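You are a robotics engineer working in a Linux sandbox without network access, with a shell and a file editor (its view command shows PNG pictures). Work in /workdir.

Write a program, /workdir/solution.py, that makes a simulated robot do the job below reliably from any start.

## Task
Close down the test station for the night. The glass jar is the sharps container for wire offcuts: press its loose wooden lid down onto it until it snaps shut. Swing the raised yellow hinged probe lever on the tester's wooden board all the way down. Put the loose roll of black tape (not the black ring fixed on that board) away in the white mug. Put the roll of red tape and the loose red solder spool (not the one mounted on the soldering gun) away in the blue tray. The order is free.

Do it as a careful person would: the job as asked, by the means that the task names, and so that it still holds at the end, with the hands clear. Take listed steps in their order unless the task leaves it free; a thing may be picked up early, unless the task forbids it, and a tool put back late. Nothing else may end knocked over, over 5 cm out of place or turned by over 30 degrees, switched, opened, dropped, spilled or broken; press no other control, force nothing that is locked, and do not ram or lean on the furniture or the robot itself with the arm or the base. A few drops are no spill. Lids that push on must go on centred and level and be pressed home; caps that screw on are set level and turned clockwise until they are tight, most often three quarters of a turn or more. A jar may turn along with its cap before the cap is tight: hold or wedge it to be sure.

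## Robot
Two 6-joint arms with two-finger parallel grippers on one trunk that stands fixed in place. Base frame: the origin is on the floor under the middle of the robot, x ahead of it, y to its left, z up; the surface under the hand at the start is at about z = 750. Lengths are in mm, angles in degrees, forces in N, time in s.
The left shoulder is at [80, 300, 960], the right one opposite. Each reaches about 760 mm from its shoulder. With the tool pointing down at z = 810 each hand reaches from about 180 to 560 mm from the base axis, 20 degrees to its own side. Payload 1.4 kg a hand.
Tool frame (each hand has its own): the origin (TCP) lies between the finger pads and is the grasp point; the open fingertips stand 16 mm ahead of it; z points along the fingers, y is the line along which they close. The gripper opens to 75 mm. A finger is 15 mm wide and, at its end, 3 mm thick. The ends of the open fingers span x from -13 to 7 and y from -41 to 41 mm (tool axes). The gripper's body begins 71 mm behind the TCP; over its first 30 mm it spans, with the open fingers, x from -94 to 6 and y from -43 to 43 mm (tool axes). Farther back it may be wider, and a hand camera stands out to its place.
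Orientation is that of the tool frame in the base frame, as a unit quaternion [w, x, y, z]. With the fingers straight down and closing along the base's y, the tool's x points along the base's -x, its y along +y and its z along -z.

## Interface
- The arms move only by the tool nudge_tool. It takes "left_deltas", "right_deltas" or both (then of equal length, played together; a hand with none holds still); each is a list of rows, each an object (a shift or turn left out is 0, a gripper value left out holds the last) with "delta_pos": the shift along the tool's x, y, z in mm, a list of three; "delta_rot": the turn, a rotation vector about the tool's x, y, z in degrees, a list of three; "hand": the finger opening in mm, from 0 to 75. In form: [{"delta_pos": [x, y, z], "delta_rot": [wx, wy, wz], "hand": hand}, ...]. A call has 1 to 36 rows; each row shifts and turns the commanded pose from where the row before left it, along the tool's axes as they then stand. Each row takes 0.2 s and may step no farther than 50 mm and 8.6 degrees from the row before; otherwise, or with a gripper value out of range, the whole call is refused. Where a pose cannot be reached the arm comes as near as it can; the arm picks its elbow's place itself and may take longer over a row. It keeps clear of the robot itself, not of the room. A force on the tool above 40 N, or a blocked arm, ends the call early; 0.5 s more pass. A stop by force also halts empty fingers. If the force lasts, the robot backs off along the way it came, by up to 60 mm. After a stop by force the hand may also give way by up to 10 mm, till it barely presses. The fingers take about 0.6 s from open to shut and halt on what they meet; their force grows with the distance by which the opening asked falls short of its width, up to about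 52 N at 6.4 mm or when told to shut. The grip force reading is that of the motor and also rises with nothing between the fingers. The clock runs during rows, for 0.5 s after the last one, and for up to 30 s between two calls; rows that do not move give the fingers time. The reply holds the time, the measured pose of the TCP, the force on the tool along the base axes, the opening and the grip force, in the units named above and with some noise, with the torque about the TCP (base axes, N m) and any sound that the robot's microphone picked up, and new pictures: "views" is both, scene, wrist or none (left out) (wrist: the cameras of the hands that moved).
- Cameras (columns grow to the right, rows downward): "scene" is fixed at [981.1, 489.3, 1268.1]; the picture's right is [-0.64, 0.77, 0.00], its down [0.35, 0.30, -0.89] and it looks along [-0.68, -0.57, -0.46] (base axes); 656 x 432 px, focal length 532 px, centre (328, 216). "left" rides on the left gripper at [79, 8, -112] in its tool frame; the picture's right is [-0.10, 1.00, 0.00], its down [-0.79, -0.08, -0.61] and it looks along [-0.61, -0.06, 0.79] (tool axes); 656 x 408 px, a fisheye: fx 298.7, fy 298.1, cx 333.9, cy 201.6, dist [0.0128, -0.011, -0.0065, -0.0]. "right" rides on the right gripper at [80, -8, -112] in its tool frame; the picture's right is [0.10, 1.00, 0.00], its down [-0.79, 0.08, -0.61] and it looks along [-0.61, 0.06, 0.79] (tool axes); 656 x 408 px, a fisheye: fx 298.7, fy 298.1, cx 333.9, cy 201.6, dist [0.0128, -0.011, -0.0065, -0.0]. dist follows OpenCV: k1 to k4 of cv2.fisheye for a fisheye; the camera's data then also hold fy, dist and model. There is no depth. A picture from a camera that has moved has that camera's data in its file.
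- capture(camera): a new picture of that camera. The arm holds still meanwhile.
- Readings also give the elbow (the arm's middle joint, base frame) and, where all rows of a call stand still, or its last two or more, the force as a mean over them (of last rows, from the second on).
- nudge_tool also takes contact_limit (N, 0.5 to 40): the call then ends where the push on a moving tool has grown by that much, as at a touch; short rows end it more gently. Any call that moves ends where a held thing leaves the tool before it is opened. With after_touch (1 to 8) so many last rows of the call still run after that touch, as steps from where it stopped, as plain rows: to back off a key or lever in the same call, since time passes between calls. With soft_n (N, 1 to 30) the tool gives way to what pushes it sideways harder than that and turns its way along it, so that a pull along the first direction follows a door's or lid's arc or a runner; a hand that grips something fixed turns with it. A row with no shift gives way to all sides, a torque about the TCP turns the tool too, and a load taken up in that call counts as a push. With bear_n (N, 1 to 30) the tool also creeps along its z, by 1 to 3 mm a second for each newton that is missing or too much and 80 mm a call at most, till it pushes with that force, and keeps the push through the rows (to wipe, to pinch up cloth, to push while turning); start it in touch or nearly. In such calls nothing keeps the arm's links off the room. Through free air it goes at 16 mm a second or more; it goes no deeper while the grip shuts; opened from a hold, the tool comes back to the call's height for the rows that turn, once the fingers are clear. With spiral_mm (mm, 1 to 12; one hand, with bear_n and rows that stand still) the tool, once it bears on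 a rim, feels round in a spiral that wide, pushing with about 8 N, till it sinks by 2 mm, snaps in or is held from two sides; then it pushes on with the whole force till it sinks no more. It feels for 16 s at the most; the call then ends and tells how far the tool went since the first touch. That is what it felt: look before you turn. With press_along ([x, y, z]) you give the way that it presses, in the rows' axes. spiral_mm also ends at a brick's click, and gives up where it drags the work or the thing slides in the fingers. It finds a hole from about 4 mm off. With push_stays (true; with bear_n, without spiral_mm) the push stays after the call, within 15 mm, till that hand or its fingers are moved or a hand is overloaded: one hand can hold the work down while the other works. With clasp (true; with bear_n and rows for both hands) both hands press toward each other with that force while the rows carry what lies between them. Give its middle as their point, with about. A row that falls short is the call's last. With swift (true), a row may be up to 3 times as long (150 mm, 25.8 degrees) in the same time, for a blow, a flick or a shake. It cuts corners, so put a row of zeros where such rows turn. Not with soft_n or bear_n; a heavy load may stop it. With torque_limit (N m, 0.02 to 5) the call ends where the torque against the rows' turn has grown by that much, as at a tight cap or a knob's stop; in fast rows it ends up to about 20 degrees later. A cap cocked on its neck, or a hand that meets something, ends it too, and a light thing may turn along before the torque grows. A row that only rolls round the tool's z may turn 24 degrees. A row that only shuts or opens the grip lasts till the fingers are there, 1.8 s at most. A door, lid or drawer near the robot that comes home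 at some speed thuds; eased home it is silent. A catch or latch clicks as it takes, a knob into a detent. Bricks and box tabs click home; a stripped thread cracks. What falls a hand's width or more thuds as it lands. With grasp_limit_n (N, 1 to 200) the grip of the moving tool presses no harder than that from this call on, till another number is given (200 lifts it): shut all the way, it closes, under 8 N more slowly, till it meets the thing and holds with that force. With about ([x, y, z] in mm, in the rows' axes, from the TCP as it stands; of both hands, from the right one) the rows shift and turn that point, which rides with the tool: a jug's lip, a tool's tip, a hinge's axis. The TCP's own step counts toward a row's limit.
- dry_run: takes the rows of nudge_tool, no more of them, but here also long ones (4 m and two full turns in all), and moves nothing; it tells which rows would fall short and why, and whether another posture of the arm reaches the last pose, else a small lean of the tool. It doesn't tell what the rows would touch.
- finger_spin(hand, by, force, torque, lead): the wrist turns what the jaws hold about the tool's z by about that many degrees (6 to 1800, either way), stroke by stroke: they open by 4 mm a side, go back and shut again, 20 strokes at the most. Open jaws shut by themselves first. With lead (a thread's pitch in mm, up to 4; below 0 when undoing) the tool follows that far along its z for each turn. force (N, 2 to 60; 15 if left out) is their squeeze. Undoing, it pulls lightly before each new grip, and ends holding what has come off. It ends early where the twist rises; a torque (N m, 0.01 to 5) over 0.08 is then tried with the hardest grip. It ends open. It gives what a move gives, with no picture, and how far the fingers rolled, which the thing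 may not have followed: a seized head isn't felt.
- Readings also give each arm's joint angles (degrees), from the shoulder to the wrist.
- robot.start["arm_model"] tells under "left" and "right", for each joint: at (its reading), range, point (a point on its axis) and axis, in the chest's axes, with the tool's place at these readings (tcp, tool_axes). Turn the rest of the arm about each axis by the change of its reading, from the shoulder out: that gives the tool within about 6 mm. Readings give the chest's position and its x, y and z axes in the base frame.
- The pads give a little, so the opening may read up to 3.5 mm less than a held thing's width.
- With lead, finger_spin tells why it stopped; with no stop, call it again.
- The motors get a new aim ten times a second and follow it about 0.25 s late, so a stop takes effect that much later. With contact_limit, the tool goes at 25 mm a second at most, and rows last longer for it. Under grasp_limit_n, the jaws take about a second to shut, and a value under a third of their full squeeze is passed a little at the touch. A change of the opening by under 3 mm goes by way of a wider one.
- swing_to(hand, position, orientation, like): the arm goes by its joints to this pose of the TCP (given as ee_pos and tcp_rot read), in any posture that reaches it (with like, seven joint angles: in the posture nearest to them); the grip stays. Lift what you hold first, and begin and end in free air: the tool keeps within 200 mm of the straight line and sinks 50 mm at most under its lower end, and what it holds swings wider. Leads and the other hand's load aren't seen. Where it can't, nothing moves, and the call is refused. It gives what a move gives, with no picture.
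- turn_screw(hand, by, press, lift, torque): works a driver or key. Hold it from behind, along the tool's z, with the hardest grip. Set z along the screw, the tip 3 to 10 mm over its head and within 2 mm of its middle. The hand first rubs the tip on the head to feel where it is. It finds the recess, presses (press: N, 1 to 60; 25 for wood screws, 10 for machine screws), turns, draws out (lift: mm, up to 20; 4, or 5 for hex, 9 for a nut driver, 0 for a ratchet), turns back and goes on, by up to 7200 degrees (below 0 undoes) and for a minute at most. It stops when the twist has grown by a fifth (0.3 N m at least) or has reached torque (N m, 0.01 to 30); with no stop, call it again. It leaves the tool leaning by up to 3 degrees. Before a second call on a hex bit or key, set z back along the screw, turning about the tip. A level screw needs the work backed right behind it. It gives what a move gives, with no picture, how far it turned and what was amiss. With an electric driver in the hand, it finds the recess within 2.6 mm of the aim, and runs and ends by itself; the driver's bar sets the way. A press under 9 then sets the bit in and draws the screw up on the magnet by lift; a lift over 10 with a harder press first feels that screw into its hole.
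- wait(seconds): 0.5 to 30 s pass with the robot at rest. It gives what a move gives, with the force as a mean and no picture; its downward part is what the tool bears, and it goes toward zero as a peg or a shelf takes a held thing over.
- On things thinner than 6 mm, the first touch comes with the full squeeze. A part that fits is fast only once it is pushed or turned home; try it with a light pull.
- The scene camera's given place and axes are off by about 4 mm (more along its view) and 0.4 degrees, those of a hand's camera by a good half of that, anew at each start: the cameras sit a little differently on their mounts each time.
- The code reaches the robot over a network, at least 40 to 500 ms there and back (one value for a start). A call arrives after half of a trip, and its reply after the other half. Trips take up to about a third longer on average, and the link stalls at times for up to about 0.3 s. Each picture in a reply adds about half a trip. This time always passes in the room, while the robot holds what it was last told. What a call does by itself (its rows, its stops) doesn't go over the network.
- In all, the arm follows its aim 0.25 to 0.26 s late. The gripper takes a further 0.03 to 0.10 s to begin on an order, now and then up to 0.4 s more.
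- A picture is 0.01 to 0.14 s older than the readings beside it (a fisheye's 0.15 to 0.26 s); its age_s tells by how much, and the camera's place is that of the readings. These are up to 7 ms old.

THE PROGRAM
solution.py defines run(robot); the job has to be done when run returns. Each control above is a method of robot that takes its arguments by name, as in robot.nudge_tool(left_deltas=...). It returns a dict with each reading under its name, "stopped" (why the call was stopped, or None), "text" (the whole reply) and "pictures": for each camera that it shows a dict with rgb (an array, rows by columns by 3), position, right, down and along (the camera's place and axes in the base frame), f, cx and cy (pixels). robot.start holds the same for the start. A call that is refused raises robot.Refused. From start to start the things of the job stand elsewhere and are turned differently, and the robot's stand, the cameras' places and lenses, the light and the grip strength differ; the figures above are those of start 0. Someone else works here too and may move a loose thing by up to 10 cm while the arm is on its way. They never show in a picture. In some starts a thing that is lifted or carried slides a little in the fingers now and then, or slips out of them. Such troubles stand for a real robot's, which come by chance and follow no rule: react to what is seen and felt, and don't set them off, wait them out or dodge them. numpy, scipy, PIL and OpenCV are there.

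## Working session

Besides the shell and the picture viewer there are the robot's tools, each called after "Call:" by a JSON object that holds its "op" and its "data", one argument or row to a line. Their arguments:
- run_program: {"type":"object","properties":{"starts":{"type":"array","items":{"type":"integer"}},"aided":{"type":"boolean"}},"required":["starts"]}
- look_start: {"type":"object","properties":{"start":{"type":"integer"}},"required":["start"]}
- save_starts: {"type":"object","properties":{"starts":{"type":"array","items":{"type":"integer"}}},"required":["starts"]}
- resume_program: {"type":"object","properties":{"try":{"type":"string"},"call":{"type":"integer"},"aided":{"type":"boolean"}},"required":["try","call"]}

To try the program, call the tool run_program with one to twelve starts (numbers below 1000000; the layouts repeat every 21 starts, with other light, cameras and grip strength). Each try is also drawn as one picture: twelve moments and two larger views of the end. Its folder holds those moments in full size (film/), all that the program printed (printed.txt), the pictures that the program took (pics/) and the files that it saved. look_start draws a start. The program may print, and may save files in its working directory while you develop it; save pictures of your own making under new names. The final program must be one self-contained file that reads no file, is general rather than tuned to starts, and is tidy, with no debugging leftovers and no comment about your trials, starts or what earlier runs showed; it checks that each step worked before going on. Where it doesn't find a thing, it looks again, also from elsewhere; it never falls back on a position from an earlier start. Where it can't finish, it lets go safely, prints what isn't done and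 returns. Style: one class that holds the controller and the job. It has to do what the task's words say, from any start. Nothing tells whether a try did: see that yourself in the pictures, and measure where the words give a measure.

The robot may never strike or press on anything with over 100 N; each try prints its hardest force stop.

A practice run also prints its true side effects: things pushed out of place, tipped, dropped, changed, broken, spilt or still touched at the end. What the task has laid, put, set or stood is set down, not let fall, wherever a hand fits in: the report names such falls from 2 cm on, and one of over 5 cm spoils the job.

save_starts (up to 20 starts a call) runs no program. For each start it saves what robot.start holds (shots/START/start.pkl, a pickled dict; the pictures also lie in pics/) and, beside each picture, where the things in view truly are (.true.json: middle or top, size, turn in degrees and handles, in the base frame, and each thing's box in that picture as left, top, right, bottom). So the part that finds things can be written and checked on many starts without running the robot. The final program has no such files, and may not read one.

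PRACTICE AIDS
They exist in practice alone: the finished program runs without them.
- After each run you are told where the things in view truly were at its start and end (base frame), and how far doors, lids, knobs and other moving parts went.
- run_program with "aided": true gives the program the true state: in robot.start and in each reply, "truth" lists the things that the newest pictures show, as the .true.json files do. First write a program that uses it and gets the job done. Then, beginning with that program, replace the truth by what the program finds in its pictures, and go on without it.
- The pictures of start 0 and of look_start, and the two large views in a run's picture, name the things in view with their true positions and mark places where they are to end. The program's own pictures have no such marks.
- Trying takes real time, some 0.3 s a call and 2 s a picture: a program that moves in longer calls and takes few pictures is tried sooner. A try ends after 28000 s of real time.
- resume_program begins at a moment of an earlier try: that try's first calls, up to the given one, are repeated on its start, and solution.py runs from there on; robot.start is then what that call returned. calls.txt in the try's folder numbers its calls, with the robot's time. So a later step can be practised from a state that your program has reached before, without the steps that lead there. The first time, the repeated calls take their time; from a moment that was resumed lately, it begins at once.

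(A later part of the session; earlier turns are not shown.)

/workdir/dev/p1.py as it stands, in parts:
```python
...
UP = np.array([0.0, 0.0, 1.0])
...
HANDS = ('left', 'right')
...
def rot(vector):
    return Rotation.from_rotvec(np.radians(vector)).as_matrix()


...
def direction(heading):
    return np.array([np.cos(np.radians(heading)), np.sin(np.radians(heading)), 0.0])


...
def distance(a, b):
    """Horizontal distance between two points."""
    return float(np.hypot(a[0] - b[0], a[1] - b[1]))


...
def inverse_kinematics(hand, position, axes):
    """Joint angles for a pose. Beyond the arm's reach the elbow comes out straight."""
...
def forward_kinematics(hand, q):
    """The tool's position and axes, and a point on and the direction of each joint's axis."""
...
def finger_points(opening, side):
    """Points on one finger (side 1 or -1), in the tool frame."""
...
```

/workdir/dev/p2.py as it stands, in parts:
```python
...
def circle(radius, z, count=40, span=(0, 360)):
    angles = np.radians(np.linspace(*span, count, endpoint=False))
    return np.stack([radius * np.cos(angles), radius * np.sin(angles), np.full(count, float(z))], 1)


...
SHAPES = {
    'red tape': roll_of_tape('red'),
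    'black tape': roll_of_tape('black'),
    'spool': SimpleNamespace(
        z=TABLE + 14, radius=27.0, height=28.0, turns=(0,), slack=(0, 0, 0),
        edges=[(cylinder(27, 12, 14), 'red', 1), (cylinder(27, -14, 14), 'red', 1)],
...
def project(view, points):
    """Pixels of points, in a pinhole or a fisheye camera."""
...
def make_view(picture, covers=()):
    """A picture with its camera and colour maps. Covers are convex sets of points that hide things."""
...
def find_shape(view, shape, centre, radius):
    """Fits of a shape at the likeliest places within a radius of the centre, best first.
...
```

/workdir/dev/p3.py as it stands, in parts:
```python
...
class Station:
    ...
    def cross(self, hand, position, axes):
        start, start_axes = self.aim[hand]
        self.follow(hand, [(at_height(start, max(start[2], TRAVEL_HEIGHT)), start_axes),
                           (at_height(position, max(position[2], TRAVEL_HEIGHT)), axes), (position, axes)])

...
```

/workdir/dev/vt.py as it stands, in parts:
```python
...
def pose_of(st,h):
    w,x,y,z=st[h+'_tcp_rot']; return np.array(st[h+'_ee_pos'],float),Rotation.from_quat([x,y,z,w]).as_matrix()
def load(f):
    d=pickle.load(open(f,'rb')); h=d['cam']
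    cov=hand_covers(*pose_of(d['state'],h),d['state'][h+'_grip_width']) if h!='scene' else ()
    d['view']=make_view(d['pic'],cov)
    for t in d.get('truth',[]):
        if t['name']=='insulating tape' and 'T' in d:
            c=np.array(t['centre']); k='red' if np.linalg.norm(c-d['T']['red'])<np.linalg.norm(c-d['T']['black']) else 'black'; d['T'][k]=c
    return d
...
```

View /workdir/runs/016_start21/film.png

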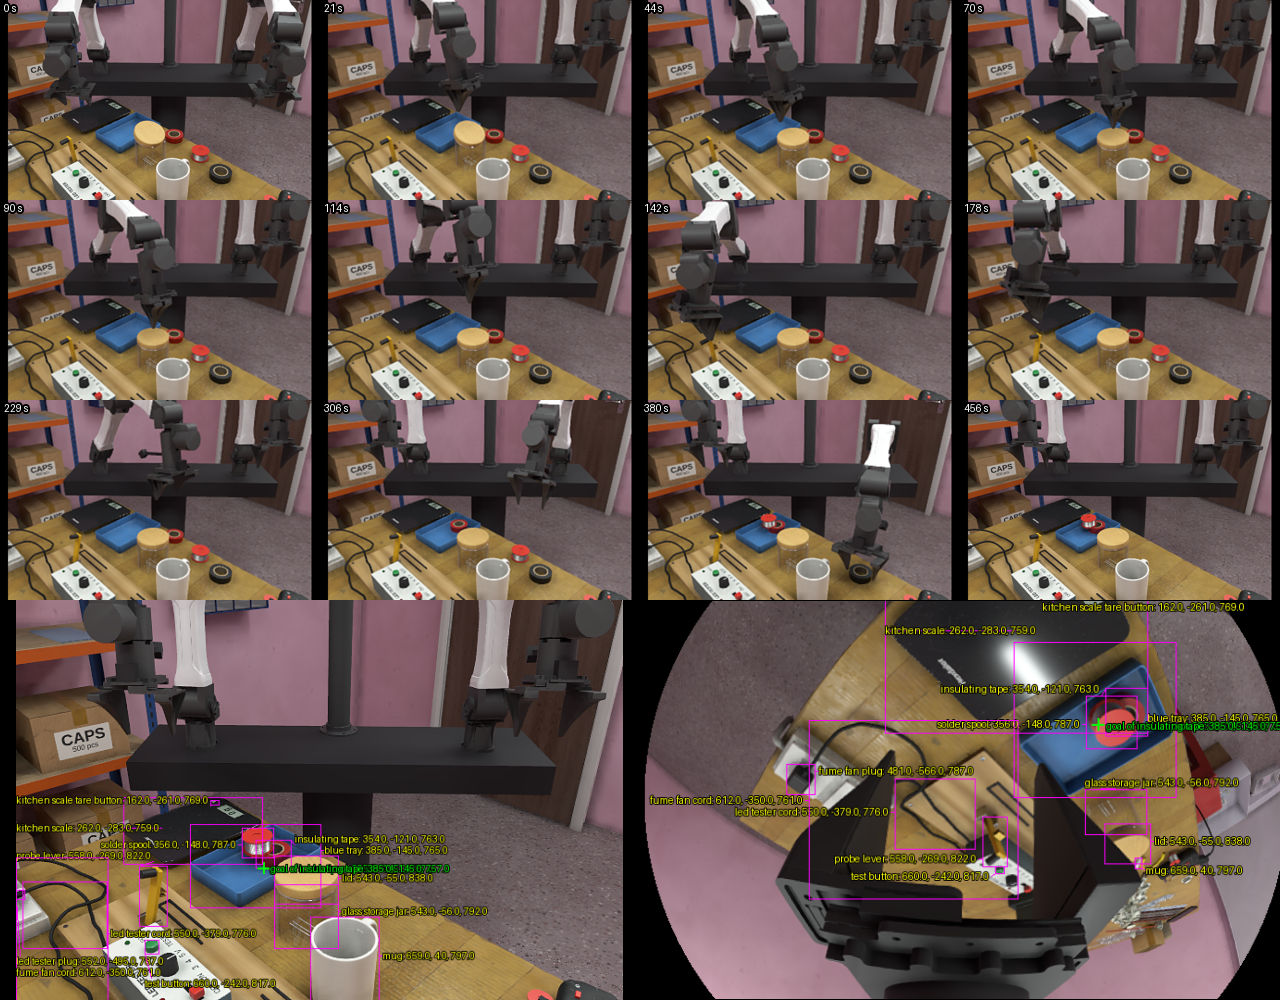

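```bash
cd /workdir/runs/016_start21; python3 -c "
import pickle,glob
for n in (1,6,7,8,11,12,25,26,27,28,39,48,49,52,53,68):
    f=glob.glob('snap_%03d_*'%n)[0]; d=pickle.load(open(f,'rb'))
    print(n,d['cam'],d['tag'])
    for t in d['truth']:
        if n==1 or any(k in t['name'] for k in ('lid','jar','lever','tester','spool')): print('    ',{k:v for k,v in t.items() if k not in('box',)})
" | cut -c1-420 | head -90
```

```text
1 right survey
     {'name': 'glass storage jar', 'centre': [530.0, -64.0, 792.0], 'size': [90.0, 90.0, 84.0], 'yaw': -135.0, 'tilt': 0, 'foot_top_z': [750.0, 834.0]}
     {'name': 'probe lever', 'centre': [570.0, -281.0, 823.0], 'handles': [[581.0, -293.0, 853.0]], 'moves': 'turns', 'axis': [0.71, 0.71, 0.0], 'pivot': [565.0, -276.0, 778.0], 'now': 95.0, 'shut_open': [0.0, 95.0]}
     {'name': 'insulating tape', 'centre': [590.0, 133.0, 759.0], 'size': [62.0, 62.0, 19.0], 'yaw': 76.0, 'tilt': 0, 'foot_top_z': [750.0, 769.0]}
     {'name': 'mug', 'centre': [658.0, 6.0, 797.0], 'size': [116.0, 78.0, 95.0], 'yaw': 146.0, 'tilt': 0, 'foot_top_z': [750.0, 845.0], 'handles': [[613.0, 36.0, 805.0]]}
     {'name': 'solder spool', 'centre': [506.0, 86.0, 764.0], 'size': [54.0, 54.0, 28.0], 'yaw': -76.0, 'tilt': 0, 'foot_top_z': [750.0, 778.0]}
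     {'name': 'blue tray', 'centre': [385.0, -145.0, 765.0], 'size': [130.0, 190.0, 30.0], 'yaw': -132.0, 'tilt': 0, 'foot_top_z': [750.0, 780.0]}
     {'name': 'insulating tape', 'centre': [405.0, 11.0, 759.0], 'size': [62.0, 62.0, 19.0], 'yaw': 130.0, 'tilt': 0, 'foot_top_z': [750.0, 769.0]}
     {'name': 'lid', 'centre': [527.0, -67.0, 844.0], 'size': [90.0, 90.0, 25.0], 'yaw': -135.0, 'tilt': 19, 'foot_top_z': [817.0, 871.0]}
     {'name': 'kitchen scale', 'centre': [262.0, -283.0, 759.0], 'size': [170.0, 220.0, 18.0], 'yaw': -135.0, 'tilt': 0, 'foot_top_z': [750.0, 768.0]}
     {'name': 'kitchen scale tare button', 'centre': [162.0, -261.0, 769.0], 'handles': [[162.0, -261.0, 771.0]], 'moves': 'slides', 'axis': [0.0, 0.0, -1.0], 'now': -0.0, 'shut_open': [0.0, 2.0]}
     {'name': 'short wire', 'centre': [526.0, -59.0, 756.0], 'size': [48.0, 1.0, 1.0], 'yaw': -135.0, 'tilt': 0, 'foot_top_z': [755.0, 756.0]}
     {'name': 'short wire', 'centre': [535.0, -68.0, 756.0], 'size': [48.0, 1.0, 1.0], 'yaw': -135.0, 'tilt': 0, 'foot_top_z': [755.0, 756.0]}
     {'name': 'short wire', 'centre': [539.0, -72.0, 756.0], 'size': [48.0, 1.0, 1.0], 'yaw': -135.0, 'tilt': 0, 'foot_top_z': [755.0, 756.0]}
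     {'name': 'led tester cord', 'centre': [550.0, -379.0, 776.0], 'corners': [[530.0, -474.0, 798.0], [642.0, -291.0, 782.0], [642.0, -291.0, 782.0], [490.0, -427.0, 786.0]], 'top_z': 799.0}
     {'name': 'test button', 'centre': [660.0, -242.0, 817.0], 'handles': [[660.0, -242.0, 822.0]], 'moves': 'slides', 'axis': [0.0, 0.0, -1.0], 'now': -0.0, 'shut_open': [0.0, 4.0]}
     {'name': 'voltage dial', 'centre': [696.0, -212.0, 820.0], 'handles': [[696.0, -212.0, 821.0]], 'moves': 'turns', 'axis': [0.0, 0.0, 1.0], 'pivot': [696.0, -212.0, 812.0], 'now': 0.0, 'shut_open': [-40.0, 40.0]}
6 right lid
     {'name': 'glass storage jar', 'centre': [530.0, -64.0, 792.0], 'size': [90.0, 90.0, 84.0], 'yaw': -135.0, 'tilt': 0, 'foot_top_z': [750.0, 834.0]}
     {'name': 'probe lever', 'centre': [570.0, -281.0, 823.0], 'handles': [[581.0, -293.0, 853.0]], 'moves': 'turns', 'axis': [0.71, 0.71, 0.0], 'pivot': [565.0, -276.0, 778.0], 'now': 95.0, 'shut_open': [0.0, 95.0]}
     {'name': 'solder spool', 'centre': [506.0, 86.0, 764.0], 'size': [54.0, 54.0, 28.0], 'yaw': -76.0, 'tilt': 0, 'foot_top_z': [750.0, 778.0]}
     {'name': 'lid', 'centre': [527.0, -67.0, 844.0], 'size': [90.0, 90.0, 25.0], 'yaw': -135.0, 'tilt': 19, 'foot_top_z': [817.0, 871.0]}
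     {'name': 'tester power switch', 'centre': [735.0, -170.0, 818.0], 'handles': [[735.0, -170.0, 818.0]], 'moves': 'slides', 'axis': [-0.71, -0.71, 0.0], 'now': 0.0, 'shut_open': [0.0, 12.0]}
7 right lid
     {'name': 'glass storage jar', 'centre': [543.0, -56.0, 792.0], 'size': [90.0, 90.0, 84.0], 'yaw': -134.0, 'tilt': 0, 'foot_top_z': [750.0, 834.0]}
     {'name': 'probe lever', 'centre': [570.0, -281.0, 823.0], 'handles': [[581.0, -293.0, 853.0]], 'moves': 'turns', 'axis': [0.71, 0.71, 0.0], 'pivot': [565.0, -276.0, 778.0], 'now': 95.0, 'shut_open': [0.0, 95.0]}
     {'name': 'solder spool', 'centre': [506.0, 86.0, 764.0], 'size': [54.0, 54.0, 28.0], 'yaw': -76.0, 'tilt': 0, 'foot_top_z': [750.0, 778.0]}
     {'name': 'lid', 'centre': [543.0, -55.0, 838.0], 'size': [90.0, 90.0, 25.0], 'yaw': -138.0, 'tilt': 1, 'foot_top_z': [825.0, 851.0]}
     {'name': 'tester power switch', 'centre': [735.0, -170.0, 818.0], 'handles': [[735.0, -170.0, 818.0]], 'moves': 'slides', 'axis': [-0.71, -0.71, 0.0], 'now': 0.0, 'shut_open': [0.0, 12.0]}
     {'name': 'led tester cord', 'centre': [550.0, -379.0, 776.0], 'corners': [[530.0, -474.0, 798.0], [642.0, -291.0, 782.0], [642.0, -291.0, 782.0], [490.0, -427.0, 786.0]], 'top_z': 799.0}
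8 right lid
     {'name': 'glass storage jar', 'centre': [543.0, -56.0, 792.0], 'size': [90.0, 90.0, 84.0], 'yaw': -134.0, 'tilt': 0, 'foot_top_z': [750.0, 834.0]}
     {'name': 'probe lever', 'centre': [570.0, -281.0, 823.0], 'handles': [[581.0, -293.0, 853.0]], 'moves': 'turns', 'axis': [0.71, 0.71, 0.0], 'pivot': [565.0, -276.0, 778.0], 'now': 95.0, 'shut_open': [0.0, 95.0]}
     {'name': 'solder spool', 'centre': [506.0, 86.0, 764.0], 'size': [54.0, 54.0, 28.0], 'yaw': -76.0, 'tilt': 0, 'foot_top_z': [750.0, 778.0]}
     {'name': 'lid', 'centre': [543.0, -55.0, 838.0], 'size': [90.0, 90.0, 25.0], 'yaw': -138.0, 'tilt': 1, 'foot_top_z': [825.0, 852.0]}
     {'name': 'tester power switch', 'centre': [735.0, -170.0, 818.0], 'handles': [[735.0, -170.0, 818.0]], 'moves': 'slides', 'axis': [-0.71, -0.71, 0.0], 'now': 0.0, 'shut_open': [0.0, 12.0]}
     {'name': 'led tester cord', 'centre': [550.0, -379.0, 776.0], 'corners': [[530.0, -474.0, 798.0], [642.0, -291.0, 782.0], [642.0, -291.0, 782.0], [490.0, -427.0, 786.0]], 'top_z': 799.0}
11 right lid
     {'name': 'glass storage jar', 'centre': [543.0, -56.0, 792.0], 'size': [90.0, 90.0, 84.0], 'yaw': -133.0, 'tilt': 0, 'foot_top_z': [750.0, 834.0]}
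     {'name': 'probe lever', 'centre': [570.0, -281.0, 823.0], 'handles': [[581.0, -293.0, 853.0]], 'moves': 'turns', 'axis': [0.71, 0.71, 0.0], 'pivot': [565.0, -276.0, 778.0], 'now': 95.0, 'shut_open': [0.0, 95.0]}
     {'name': 'solder spool', 'centre': [506.0, 86.0, 764.0], 'size': [54.0, 54.0, 28.0], 'yaw': -76.0, 'tilt': 0, 'foot_top_z': [750.0, 778.0]}
     {'name': 'lid', 'centre': [543.0, -55.0, 838.0], 'size': [90.0, 90.0, 25.0], 'yaw': -137.0, 'tilt': 1, 'foot_top_z': [825.0, 851.0]}
     {'name': 'tester power switch', 'centre': [735.0, -170.0, 818.0], 'handles': [[735.0, -170.0, 818.0]], 'moves': 'slides', 'axis': [-0.71, -0.71, 0.0], 'now': 0.0, 'shut_open': [0.0, 12.0]}
     {'name': 'led tester cord', 'centre': [550.0, -379.0, 776.0], 'corners': [[530.0, -474.0, 798.0], [642.0, -291.0, 782.0], [642.0, -291.0, 782.0], [490.0, -427.0, 786.0]], 'top_z': 799.0}
12 right lid
     {'name': 'glass storage jar', 'centre': [543.0, -56.0, 792.0], 'size': [90.0, 90.0, 84.0], 'yaw': -133.0, 'tilt': 0, 'foot_top_z': [750.0, 834.0]}
     {'name': 'probe lever', 'centre': [570.0, -281.0, 823.0], 'handles': [[581.0, -293.0, 853.0]], 'moves': 'turns', 'axis': [0.71, 0.71, 0.0], 'pivot': [565.0, -276.0, 778.0], 'now': 95.0, 'shut_open': [0.0, 95.0]}
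     {'name': 'solder spool', 'centre': [506.0, 86.0, 764.0], 'size': [54.0, 54.0, 28.0], 'yaw': -76.0, 'tilt': 0, 'foot_top_z': [750.0, 778.0]}
     {'name': 'lid', 'centre': [543.0, -55.0, 838.0], 'size': [90.0, 90.0, 25.0], 'yaw': -137.0, 'tilt': 1, 'foot_top_z': [825.0, 851.0]}
     {'name': 'tester power switch', 'centre': [735.0, -170.0, 818.0], 'handles': [[735.0, -170.0, 818.0]], 'moves': 'slides', 'axis': [-0.71, -0.71, 0.0], 'now': 0.0, 'shut_open': [0.0, 12.0]}
25 right lever
     {'name': 'glass storage jar', 'centre': [543.0, -56.0, 792.0], 'size': [90.0, 90.0, 84.0], 'yaw': -133.0, 'tilt': 0, 'foot_top_z': [750.0, 834.0]}
     {'name': 'probe lever', 'centre': [570.0, -281.0, 823.0], 'handles': [[581.0, -293.0, 853.0]], 'moves': 'turns', 'axis': [0.71, 0.71, 0.0], 'pivot': [565.0, -276.0, 778.0], 'now': 95.0, 'shut_open': [0.0, 95.0]}
     {'name': 'solder spool', 'centre': [506.0, 86.0, 764.0], 'size': [54.0, 54.0, 28.0], 'yaw': -76.0, 'tilt': 0, 'foot_top_z': [750.0, 778.0]}
     {'name': 'led tester cord', 'centre': [550.0, -379.0, 776.0], 'corners': [[530.0, -474.0, 798.0], [642.0, -291.0, 782.0], [642.0, -291.0, 782.0], [490.0, -427.0, 786.0]], 'top_z': 799.0}
     {'name': 'lid', 'centre': [543.0, -55.0, 838.0], 'size': [90.0, 90.0, 25.0], 'yaw': -137.0, 'tilt': 1, 'foot_top_z': [825.0, 851.0]}
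     {'name': 'tester power switch', 'centre': [735.0, -170.0, 818.0], 'handles': [[735.0, -170.0, 818.0]], 'moves': 'slides', 'axis': [-0.71, -0.71, 0.0], 'now': 0.0, 'shut_open': [0.0, 12.0]}
26 right lever
     {'name': 'glass storage jar', 'centre': [543.0, -56.0, 792.0], 'size': [90.0, 90.0, 84.0], 'yaw': -133.0, 'tilt': 0, 'foot_top_z': [750.0, 834.0]}
     {'name': 'probe lever', 'centre': [570.0, -281.0, 823.0], 'handles': [[581.0, -293.0, 853.0]], 'moves': 'turns', 'axis': [0.71, 0.71, 0.0], 'pivot': [565.0, -276.0, 778.0], 'now': 95.0, 'shut_open': [0.0, 95.0]}
     {'name': 'solder spool', 'centre': [506.0, 86.0, 764.0], 'size': [54.0, 54.0, 28.0], 'yaw': -76.0, 'tilt': 0, 'foot_top_z': [750.0, 778.0]}
     {'name': 'led tester cord', 'centre': [550.0, -379.0, 776.0], 'corners': [[530.0, -474.0, 798.0], [642.0, -291.0, 782.0], [642.0, -291.0, 782.0], [490.0, -427.0, 786.0]], 'top_z': 799.0}
     {'name': 'tester power switch', 'centre': [735.0, -170.0, 818.0], 'handles': [[735.0, -170.0, 818.0]], 'moves': 'slides', 'axis': [-0.71, -0.71, 0.0], 'now': 0.0, 'shut_open': [0.0, 12.0]}
     {'name': 'led tester plug', 'centre': [552.0, -495.0, 787.0], 'size': [34.0, 36.0, 43.0], 'yaw': -135.0, 'tilt': 0, 'foot_top_z': [765.0, 808.0]}
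     {'name': 'lid', 'centre': [543.0, -55.0, 838.0], 'size': [90.0, 90.0, 25.0], 'yaw': -137.0, 'tilt': 1, 'foot_top_z': [825.0, 851.0]}
27 right lever
     {'name': 'glass storage jar', 'centre': [543.0, -56.0, 792.0], 'size': [90.0, 90.0, 84.0], 'yaw': -133.0, 'tilt': 0, 'foot_top_z': [750.0, 834.0]}
     {'name': 'probe lever', 'centre': [558.0, -269.0, 822.0], 'handles': [[561.0, -273.0, 856.0]], 'moves': 'turns', 'axis': [0.71, 0.71, 0.0], 'pivot': [565.0, -276.0, 778.0], 'now': 74.2, 'shut_open': [0.0, 95.0]}
     {'name': 'solder spool', 'centre': [506.0, 86.0, 764.0], 'size': [54.0, 54.0, 28.0], 'yaw': -76.0, 'tilt': 0, 'foot_top_z': [750.0, 778.0]}
     {'name': 'led tester cord', 'centre': [550.0, -379.0, 776.0], 'corners': [[530.0, -474.0, 798.0], [642.0, -291.0, 782.0], [642.0, -291.0, 782.0], [490.0, -427.0, 786.0]], 'top_z': 799.0}
     {'name': 'lid', 'centre': [543.0, -55.0, 838.0], 'size': [90.0, 90.0, 25.0], 'yaw': -137.0, 'tilt': 1, 'foot_top_z': [825.0, 851.0]}
     {'name': 'tester power switch', 'centre': [735.0, -170.0, 818.0], 'handles': [[735.0, -170.0, 818.0]], 'moves': 'slides', 'axis': [-0.71, -0.71, 0.0], 'now': 0.0, 'shut_open': [0.0, 12.0]}
28 right lever
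     {'name': 'glass storage jar', 'centre': [543.0, -56.0, 792.0], 'size': [90.0, 90.0, 84.0], 'yaw': -133.0, 'tilt': 0, 'foot_top_z': [750.0, 834.0]}
     {'name': 'probe lever', 'centre': [558.0, -269.0, 822.0], 'handles': [[561.0, -273.0, 856.0]], 'moves': 'turns', 'axis': [0.71, 0.71, 0.0], 'pivot': [565.0, -276.0, 778.0], 'now': 74.2, 'shut_open': [0.0, 95.0]}
     {'name': 'solder spool', 'centre': [506.0, 86.0, 764.0], 'size': [54.0, 54.0, 28.0], 'yaw': -76.0, 'tilt': 0, 'foot_top_z': [750.0, 778.0]}
     {'name': 'lid', 'centre': [543.0, -55.0, 838.0], 'size': [90.0, 90.0, 25.0], 'yaw': -137.0, 'tilt': 1, 'foot_top_z': [825.0, 851.0]}
     {'name': 'led tester cord', 'centre': [550.0, -379.0, 776.0], 'corners': [[530.0, -474.0, 798.0], [642.0, -291.0, 782.0], [642.0, -291.0, 782.0], [490.0, -427.0, 786.0]], 'top_z': 799.0}
     {'name': 'led tester plug', 'centre': [552.0, -495.0, 787.0], 'size': [34.0, 36.0, 43.0], 'yaw': -135.0, 'tilt': 0, 'foot_top_z': [765.0, 808.0]}
39 right red tape
     {'name': 'glass storage jar', 'centre': [543.0, -56.0, 792.0], 'size': [90.0, 90.0, 84.0], 'yaw': -133.0, 'tilt': 0, 'foot_top_z': [750.0, 834.0]}
     {'name': 'probe lever', 'centre': [558.0, -269.0, 822.0], 'handles': [[561.0, -273.0, 856.0]], 'moves': 'turns', 'axis': [0.71, 0.71, 0.0], 'pivot': [565.0, -276.0, 778.0], 'now': 74.2, 'shut_open': [0.0, 95.0]}
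     {'name': 'solder spool', 'centre': [506.0, 86.0, 764.0], 'size': [54.0, 54.0, 28.0], 'yaw': -76.0, 'tilt': 0, 'foot_top_z': [750.0, 778.0]}
     {'name': 'lid', 'centre': [543.0, -55.0, 838.0], 'size': [90.0, 90.0, 25.0], 'yaw': -137.0, 'tilt': 1, 'foot_top_z': [825.0, 851.0]}
     {'name': 'led tester cord', 'centre': [550.0, -379.0, 776.0], 'corners': [[530.0, -474.0, 798.0], [642.0, -291.0, 782.0], [642.0, -291.0, 782.0], [490.0, -427.0, 786.0]], 'top_z': 799.0}
48 left spool
     {'name': 'glass storage jar', 'centre': [543.0, -56.0, 792.0], 'size': [90.0, 90.0, 84.0], 'yaw': -133.0, 'tilt': 0, 'foot_top_z': [750.0, 834.0]}
     {'name': 'probe lever', 'centre': [558.0, -269.0, 822.0], 'handles': [[561.0, -273.0, 856.0]], 'moves': 'turns', 'axis': [0.71, 0.71, 0.0], 'pivot': [565.0, -276.0, 778.0], 'now': 74.2, 'shut_open': [0.0, 95.0]}
     {'name': 'solder spool', 'centre': [506.0, 86.0, 764.0], 'size': [54.0, 54.0, 28.0], 'yaw': -76.0, 'tilt': 0, 'foot_top_z': [750.0, 778.0]}
     {'name': 'lid', 'centre': [543.0, -55.0, 838.0], 'size': [90.0, 90.0, 25.0], 'yaw': -137.0, 'tilt': 1, 'foot_top_z': [825.0, 851.0]}
```

```bash
cd /workdir/dev; cat montage.py; python3 -c "
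import pickle,glob,cv2,numpy as np
ims=[]
for n in (6,7,12,26,27,39,45,52,48,56,58,67):
    f=glob.glob('../runs/016_start21/snap_%03d_*'%n)[0]; d=pickle.load(open(f,'rb'))
    im=cv2.resize(d['pic']['rgb'][...,::-1],(492,306),interpolation=cv2.INTER_AREA); cv2.putText(im,str(n),(2,16),0,.6,(0,255,255),2); ims.append(im)
cv2.imwrite('z.png',np.vstack([np.hstack(ims[i:i+3]) for i in range(0,12,3)]))
"
```

```text
import sys, cv2, numpy as np
def montage(paths, out, cols=3, scale=1.0, labels=None):
    ims=[]
    for i,p in enumerate(paths):
        im=cv2.imread(p) if isinstance(p,str) else p.copy()
        if scale!=1: im=cv2.resize(im,None,fx=scale,fy=scale,interpolation=cv2.INTER_AREA if scale<1 else cv2.INTER_CUBIC)
        if labels: cv2.putText(im,str(labels[i]),(5,22),0,0.7,(0,255,255),2)
        ims.append(im)
    h=max(i.shape[0] for i in ims); w=max(i.shape[1] for i in ims)
    rows=(len(ims)+cols-1)//cols
    M=np.zeros((rows*h,cols*w,3),np.uint8)
    for k,im in enumerate(ims):
        r,c=divmod(k,cols); M[r*h:r*h+im.shape[0],c*w:c*w+im.shape[1]]=im
    cv2.imwrite(out,M)
```

View /workdir/dev/z.png

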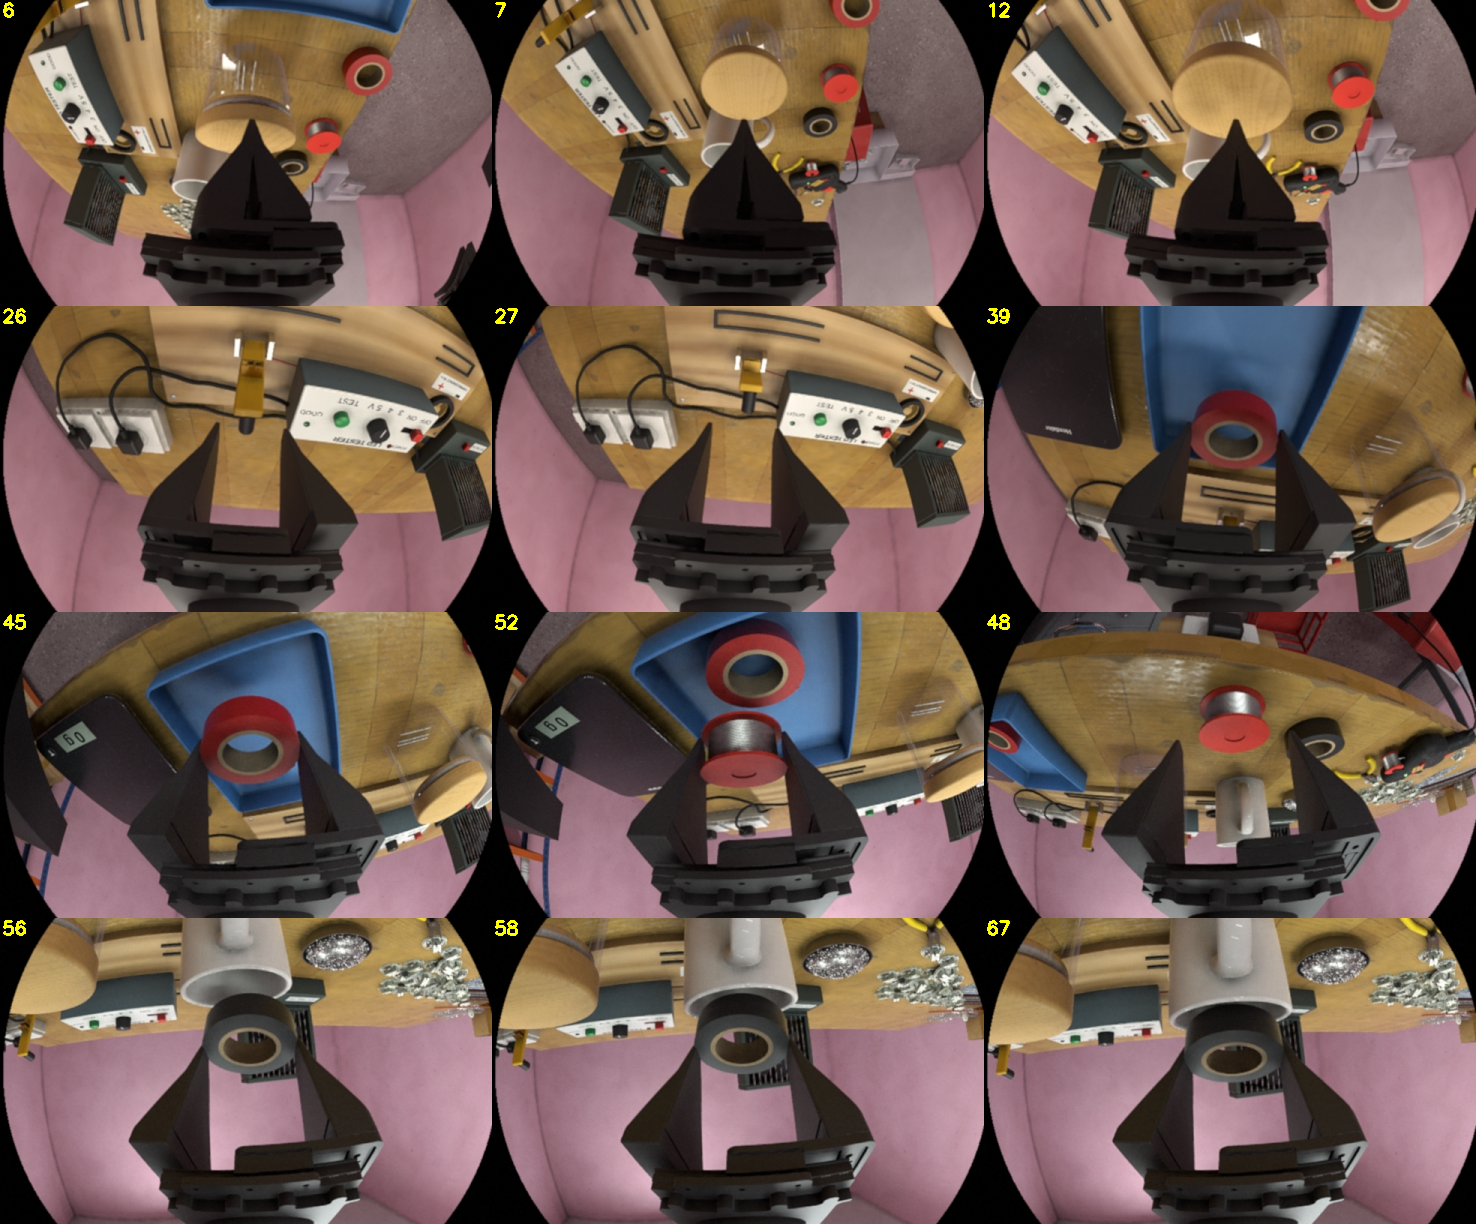

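```bash
cd /workdir/dev; cat > c_data.py <<'E'
from vt import *
def truths(d):
    T={}
    for t in d['truth']:
        n=t['name']; c=np.array(t['centre'])
        if n=='insulating tape': T.setdefault('tapes',[]).append(c)
        elif n=='probe lever':
            if abs(t['now']-95)<1: T['lever']=np.array(t['pivot'])
        elif n in('lid','mug'): T[n]=c
        elif n=='blue tray': T['tray']=c
        elif n=='solder spool': T['spool']=c
    return T
out=[]
for run in sorted(glob.glob('../runs/015_*')+['../runs/016_start21']):
    for f in sorted(glob.glob(run+'/snap*.pkl')):
        d=load(f); h=d['cam']
        if h=='scene' or d.get('held'): continue
        T=truths(d); p,R=pose_of(d['state'],h); q=np.array(d['state'][h+'_joint angles'])
        for name,shape in SHAPES.items():
            cands=T.get('tapes',[]) if 'tape' in name else [T[name]] if name in T else []
            for c in cands:
                fits=[x for x in find_shape(d['view'],shape,c,45.) if x.score>0.45]
                if fits and distance(fits[0].position,c)<45:
                    x=fits[0]; out.append(dict(run=run,f=f,h=h,name=name,p=p,R=R,q=q,pos=x.position,axes=x.axes,score=x.score,true=c,cam=d['view'].position,cax=d['view'].axes))
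    print(run,len(out),flush=True)
pickle.dump(out,open('c_data.pkl','wb'))
E
OMP_NUM_THREADS=1 timeout 570 python3 c_data.py
```

```text
../runs/015_start21 44
../runs/015_start23 90
../runs/015_start24 130
../runs/015_start27 177
../runs/015_start30 225
../runs/015_start33 274
../runs/015_start36 319
../runs/015_start40 366
../runs/016_start21 522
```

```bash
cd /workdir/dev; cat > c_fit.py <<'E'
from vt import *
from scipy.optimize import least_squares
D=pickle.load(open('c_data.pkl','rb'))
for o in D:
    o['qi']=inverse_kinematics(o['h'],o['p'],o['R']); o['loc']=(o['pos']-o['p'])@o['R']
    o['cl']=(o['cam']-o['p'])@o['R']
print('ik vs reading',np.abs(np.array([o['qi'] for o in D])-np.array([np.delete(o['q'],2) for o in D])*[1,1,1,1,1,1]).mean(0))
def grav(h,q):
    p,R,pts,hin=forward_kinematics(h,q); t=np.zeros(6)
    for m,c,n in ((0.7,p+R@[-30,0,-110],6),(0.6,(pts[3]+pts[4])/2,4),(0.7,(pts[2]+pts[3])/2,3),(1.0,(pts[1]+pts[2])/2,2)):
        t[:n]+=(hin*np.cross(c-pts,-9.81*m*UP)/1000).sum(1)[:n]
    return t
for o in D: o['g']=grav(o['h'],o['qi'])
groups=sorted({(o['run'][-2:],o['h']) for o in D}); gi={g:i for i,g in enumerate(groups)}
def resid(o,off,mount):
    p,R,_,_=forward_kinematics(o['h'],o['qi']+off)
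    loc=o['cl']+mount[:3]+rot(mount[3:])@(o['loc']-o['cl']); e=p+R@loc-o['true']
    v=o['true']-o['cam']; r=np.linalg.norm(v); v=v/r; a=e@v
    return np.r_[(e-a*v)/(1+r/250),a/(1+r/60)],e
def solve(usemount,usegrav):
    def f(x,ret=False):
        k=x[:6]*usegrav; X=x[6:].reshape(-1,12)
        R=[resid(o,X[gi[o['run'][-2:],o['h']],:6]+k*o['g'],X[gi[o['run'][-2:],o['h']],6:]*usemount) for o in D]
        if ret: return R
        return np.concatenate([r[0] for r in R]+[(X/([3]*6+[2.5]*3+[.3]*3)).ravel(),x[:6]/3])
    from scipy.sparse import lil_matrix
    n=6+12*len(groups); S=lil_matrix((4*len(D)+n,n))
    for i,o in enumerate(D):
        g=gi[o['run'][-2:],o['h']]; S[4*i:4*i+4,:6]=1; S[4*i:4*i+4,6+12*g:18+12*g]=1
    for j in range(n-6): S[4*len(D)+j,6+j]=1
    for j in range(6): S[4*len(D)+n-6+j,j]=1
    s=least_squares(f,np.zeros(n),jac_sparsity=S,loss='soft_l1',max_nfev=25)
    R=f(s.x,True); r=np.array([a for a,_ in R]); e=np.array([b for _,b in R])
    print('mount',usemount,'grav',usegrav,'cost',round(s.cost),'median |e|',np.median(np.linalg.norm(e,axis=1)).round(1),'90%',np.percentile(np.linalg.norm(e,axis=1),90).round(1),'lat',np.median(np.linalg.norm(r[:,:3],axis=1)).round(2),'depth',np.median(np.abs(r[:,3])).round(2),'k',s.x[:6].round(2).tolist())
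    return s.x,e,r
print('raw',np.percentile([np.linalg.norm(o['pos']-o['true']) for o in D],[50,90]))
solve(0,0); solve(0,1); x,e,r=solve(1,1)
for g,X in zip(groups,x[6:].reshape(-1,12)): print(g,sum((o['run'][-2:],o['h'])==g for o in D),X)
for name in SHAPES:
    m=np.array([o['name']==name for o in D]); print(name,m.sum(),'mean',e[m].mean(0),'sd',e[m].std(0),'depth',r[m,3].mean().round(2))
E
OMP_NUM_THREADS=1 timeout 570 python3 c_fit.py
```

```text
ik vs reading [37.4  0.1  0.1  0.1 90.1  1.8]
raw [11.8 22.8]
mount 0 grav 0 cost 739 median |e| 4.2 90% 17.4 lat 0.83 depth 0.46 k [0.0, 0.0, 0.0, 0.0, 0.0, 0.0]
mount 0 grav 1 cost 704 median |e| 4.0 90% 17.2 lat 0.79 depth 0.44 k [0.0, 0.04, -0.09, 0.9, 15.56, -0.06]
mount 1 grav 1 cost 656 median |e| 3.8 90% 16.6 lat 0.73 depth 0.44 k [0.0, 0.03, -0.1, 0.62, 7.88, -0.06]
('21', 'left') 95 [ 0.1  1.2 -0.5  0.4 -0.   0.8 -2.8 -0.9 -7.1 -0.1 -0.1  0. ]
('21', 'right') 105 [-0.6  0.4 -0.7  1.3 -0.6 -0.1 -1.1  0.8 -1.7  0.   0.9 -0. ]
('23', 'left') 32 [-0.8 -0.3  1.2 -0.5  1.7  1.4 -0.   0.4 -1.2  0.  -0.  -0. ]
('23', 'right') 14 [-0.1  1.2 -1.5  1.4 -1.3  1.9  3.6 -0.  -1.   0.   0.4  0. ]
('24', 'left') 28 [ 0.5  0.9  0.   1.1  2.8  0.1 -0.3  0.2 -9.3  0.  -0.  -0. ]
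('24', 'right') 12 [ 0.2  0.   0.3 -1.1 -0.2  2.5  0.5  0.5 -4.  -0.  -0.1  0. ]
('27', 'left') 36 [-0.1 -1.4  1.2 -1.6  1.5 -1.   6.1 -4.1 -0.3 -0.  -0.2  0.1]
('27', 'right') 11 [ 0.1  0.8 -0.9  1.9 -2.4 -3.6  2.8 -0.8 -0.3  0.1  0.1 -0. ]
('30', 'left') 34 [ 0.6 -0.4  0.4 -0.8 -0.1 -0.5  4.1 -3.9 -1.  -0.  -0.2  0.1]
('30', 'right') 14 [-0.1 -1.2  1.2 -0.9  0.8 -0.6  0.2 -0.  -0.3  0.  -0.1 -0. ]
('33', 'left') 36 [ 1.4 -1.4  1.5 -1.2 -2.4  3.4  1.5 -1.9  2.2  0.  -0.1  0.1]
('33', 'right') 13 [-0.2 -0.8  0.4  0.2  0.1 -2.8  2.1 -1.1 -1.1  0.  -0.1  0. ]
('36', 'left') 35 [ 0.4 -1.1  1.2  0.8 -0.1  1.1  0.8  2.7  7.4  0.1  0.1 -0. ]
('36', 'right') 10 [-0.3 -0.6  0.6 -0.6  0.8 -1.4  2.7 -0.8 -1.5  0.   0.   0. ]
('40', 'left') 33 [ 1.1 -0.6  0.7  0.5 -1.   2.1 -0.3 -2.5  1.5  0.   0.   0.1]
('40', 'right') 14 [-0.6  0.3 -0.6  1.8 -0.7 -1.4  6.3  0.3 -1.4 -0.   0.3 -0. ]
red tape 98 mean [ 0.4  0.2 -1.2] sd [1.2 2.4 2.1] depth 0.27
black tape 74 mean [ 3.6  0.8 -3.3] sd [3.6 1.9 3.8] depth 0.74
spool 108 mean [-0.4  0.2  0.5] sd [1.3 2.3 1.9] depth -0.12
mug 61 mean [-7.7 -2.6  4.3] sd [11.4  9.7  3.2] depth -1.26
lid 68 mean [ 2.4 -0.2 -1.7] sd [3.6 3.2 3.5] depth 0.43
tray 72 mean [-0.5 -0.3  0.4] sd [2.5 5.  2.9] depth 0.01
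lever 41 mean [ 0.6 -0.6 -2. ] sd [6.9 8.2 5.5] depth 0.34
```

```bash
cd /workdir/dev; python3 - <<'E'
import re
s=open('c_data.py').read()
s=s.replace("elif n in('lid','mug'): T[n]=c","elif n=='lid': T[n]=c\n        elif n=='mug': T[n]=c-19*direction(t['yaw'])+[0,0,.5]")
open('c_data.py','w').write(s)
E
OMP_NUM_THREADS=1 timeout 300 python3 c_data.py >/dev/null; cat >> c_fit.py <<'E'
for o,ee,rr in zip(D,e,r):
    if np.linalg.norm(rr[:3])>3.2: print(o['f'][8:],o['name'],round(o['score'],2),ee,'range',round(np.linalg.norm(o['pos']-o['cam'])))
E
OMP_NUM_THREADS=1 timeout 270 python3 c_fit.py
```

```text
ik vs reading [37.5  0.1  0.1  0.1 90.1  1.8]
raw [10.6 19.9]
mount 0 grav 0 cost 386 median |e| 3.7 90% 11.4 lat 0.69 depth 0.41 k [-0.0, 0.0, 0.0, 0.0, 0.0, 0.0]
mount 0 grav 1 cost 347 median |e| 3.5 90% 10.3 lat 0.65 depth 0.4 k [-0.0, 0.05, -0.06, 0.69, 13.38, -0.03]
mount 1 grav 1 cost 314 median |e| 3.3 90% 10.3 lat 0.57 depth 0.41 k [-0.0, 0.05, -0.03, 0.63, 5.99, -0.04]
('21', 'left') 95 [ 0.  -0.7  0.1 -0.1  0.1  0.7  2.5 -0.2  2.5  0.1 -0.1  0. ]
('21', 'right') 104 [-0.5  0.  -0.8  1.1 -0.6 -0.  -1.1  0.7 -1.5  0.1  1.1 -0. ]
('23', 'left') 33 [-0.4 -0.6  0.9 -0.3  1.6  1.3 -0.5 -1.3 -0.5  0.  -0.   0. ]
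('23', 'right') 14 [ 0.3  1.1 -1.6  1.3 -1.5  1.5  1.6 -0.8 -0.3 -0.   0.4  0. ]
('24', 'left') 28 [ 0.2  0.6 -0.2  1.3  2.8 -0.3  0.   0.3 -7.4  0.   0.  -0. ]
('24', 'right') 12 [ 0.2 -0.3  0.2 -1.2 -0.2  2.4  0.6  0.5 -3.6 -0.  -0.1  0. ]
('27', 'left') 36 [-0.6 -1.   0.7 -1.4  1.6 -1.3  3.5 -0.8 -2.3  0.  -0.2  0. ]
('27', 'right') 11 [-0.2  1.4 -1.9  2.4 -2.1 -2.9  1.4 -0.  -1.  -0.   0.2 -0. ]
('30', 'left') 34 [-0.1 -0.8  0.5 -1.1  0.  -0.9  3.9  0.4 -0.2  0.  -0.1 -0. ]
('30', 'right') 14 [-0.2 -1.   0.4 -0.6  0.8 -0.2  0.5  0.5 -0.8 -0.  -0.1 -0. ]
('33', 'left') 36 [ 0.9 -1.   1.1 -1.2 -2.2  3.   0.6  0.9  0.2  0.  -0.1 -0. ]
('33', 'right') 13 [-0.2 -0.3 -0.7  0.7  0.2 -2.5  1.3 -0.9 -1.9 -0.  -0.   0. ]
('36', 'left') 35 [ 0.7  0.5 -0.7  2.  -0.3  1.2 -2.9  0.9  1.2  0.   0.1 -0. ]
('36', 'right') 10 [-0.1 -0.6  0.2 -0.4  0.7 -1.4  1.8 -1.1 -1.3  0.   0.   0. ]
('40', 'left') 33 [ 0.4  0.  -0.2  0.8 -0.7  1.4 -1.   1.2 -0.7  0.   0.  -0. ]
('40', 'right') 14 [-0.5  1.4 -2.7  3.1 -0.7 -1.4  2.7  0.5 -1.9 -0.1  0.7 -0. ]
red tape 98 mean [ 0.3  0.1 -1.7] sd [1.1 2.7 2. ] depth 0.37
black tape 74 mean [ 3.8  0.4 -3.6] sd [3.8 2.2 3.3] depth 0.81
spool 108 mean [-0.5 -0.1  0. ] sd [1.2 2.3 2.1] depth -0.01
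mug 61 mean [-2.5  1.4  3. ] sd [2.8 2.  1.8] depth -0.6
lid 68 mean [ 2.4 -0.3 -2.1] sd [3.8 3.2 3.6] depth 0.49
tray 72 mean [-0.5 -0.6  0.1] sd [2.5 5.1 2.8] depth 0.07
lever 41 mean [ 0.5 -0.9 -2.6] sd [6.9 8.1 5.5] depth 0.45
015_start21/snap_011_left_spool55.pkl tray 0.5 [  6.3 -14.6  -2.2] range 341
015_start23/snap_011_left_spool55.pkl tray 0.53 [ 10.2 -18.6  -4.7] range 342
015_start40/snap_011_left_spool55.pkl tray 0.46 [  7.2 -20.8  -5. ] range 349
```

```bash
cd /workdir/dev; cat > c_fing.py <<'E'
from vt import *
ims=[]
for s in (0,1,2,3,4,5):
    st=pickle.load(open(f'../shots/{s}/start.pkl','rb'))
    for h in HANDS[:1]:
        pic=st['pictures'][h]; v=make_view(pic); p,R=pose_of(st,h); w=st[h+'_grip_width']
        P=np.r_[finger_points(w,1),finger_points(w,-1)]
        uv=project(v,p+P@R.T); x0,y0,k=200,130,3
        im=cv2.resize(pic['rgb'][y0:y0+130,x0:x0+260,::-1],None,fx=k,fy=k,interpolation=cv2.INTER_CUBIC)
        for u in (uv-[x0,y0]+.5)*k-.5: cv2.circle(im,(int(u[0]*16),int(u[1]*16)),16,(0,255,0),-1,cv2.LINE_AA,4)
        ims.append(im); print(s,h,((v.position-p)@R).round(2),w,v.focal,v.centre)
cv2.imwrite('z.png',np.vstack([np.hstack(ims[i:i+2]) for i in range(0,6,2)]))
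E
python3 c_fing.py
```

```text
0 left [  79.3    7.8 -111.7] 75.1 [298.7 298.1] [333.9 201.6]
1 left [  79.6    7.7 -112. ] 75.1 [298.7 298.1] [333.9 201.6]
2 left [  79.6    8.  -112. ] 75.0 [298.7 298.1] [333.9 201.6]
3 left [  79.5    8.  -111.7] 75.1 [298.7 298.1] [333.9 201.6]
4 left [  79.5    7.8 -112. ] 75.2 [298.7 298.1] [333.9 201.6]
5 left [  79.8    8.  -112. ] 75.1 [298.7 298.1] [333.9 201.6]
```

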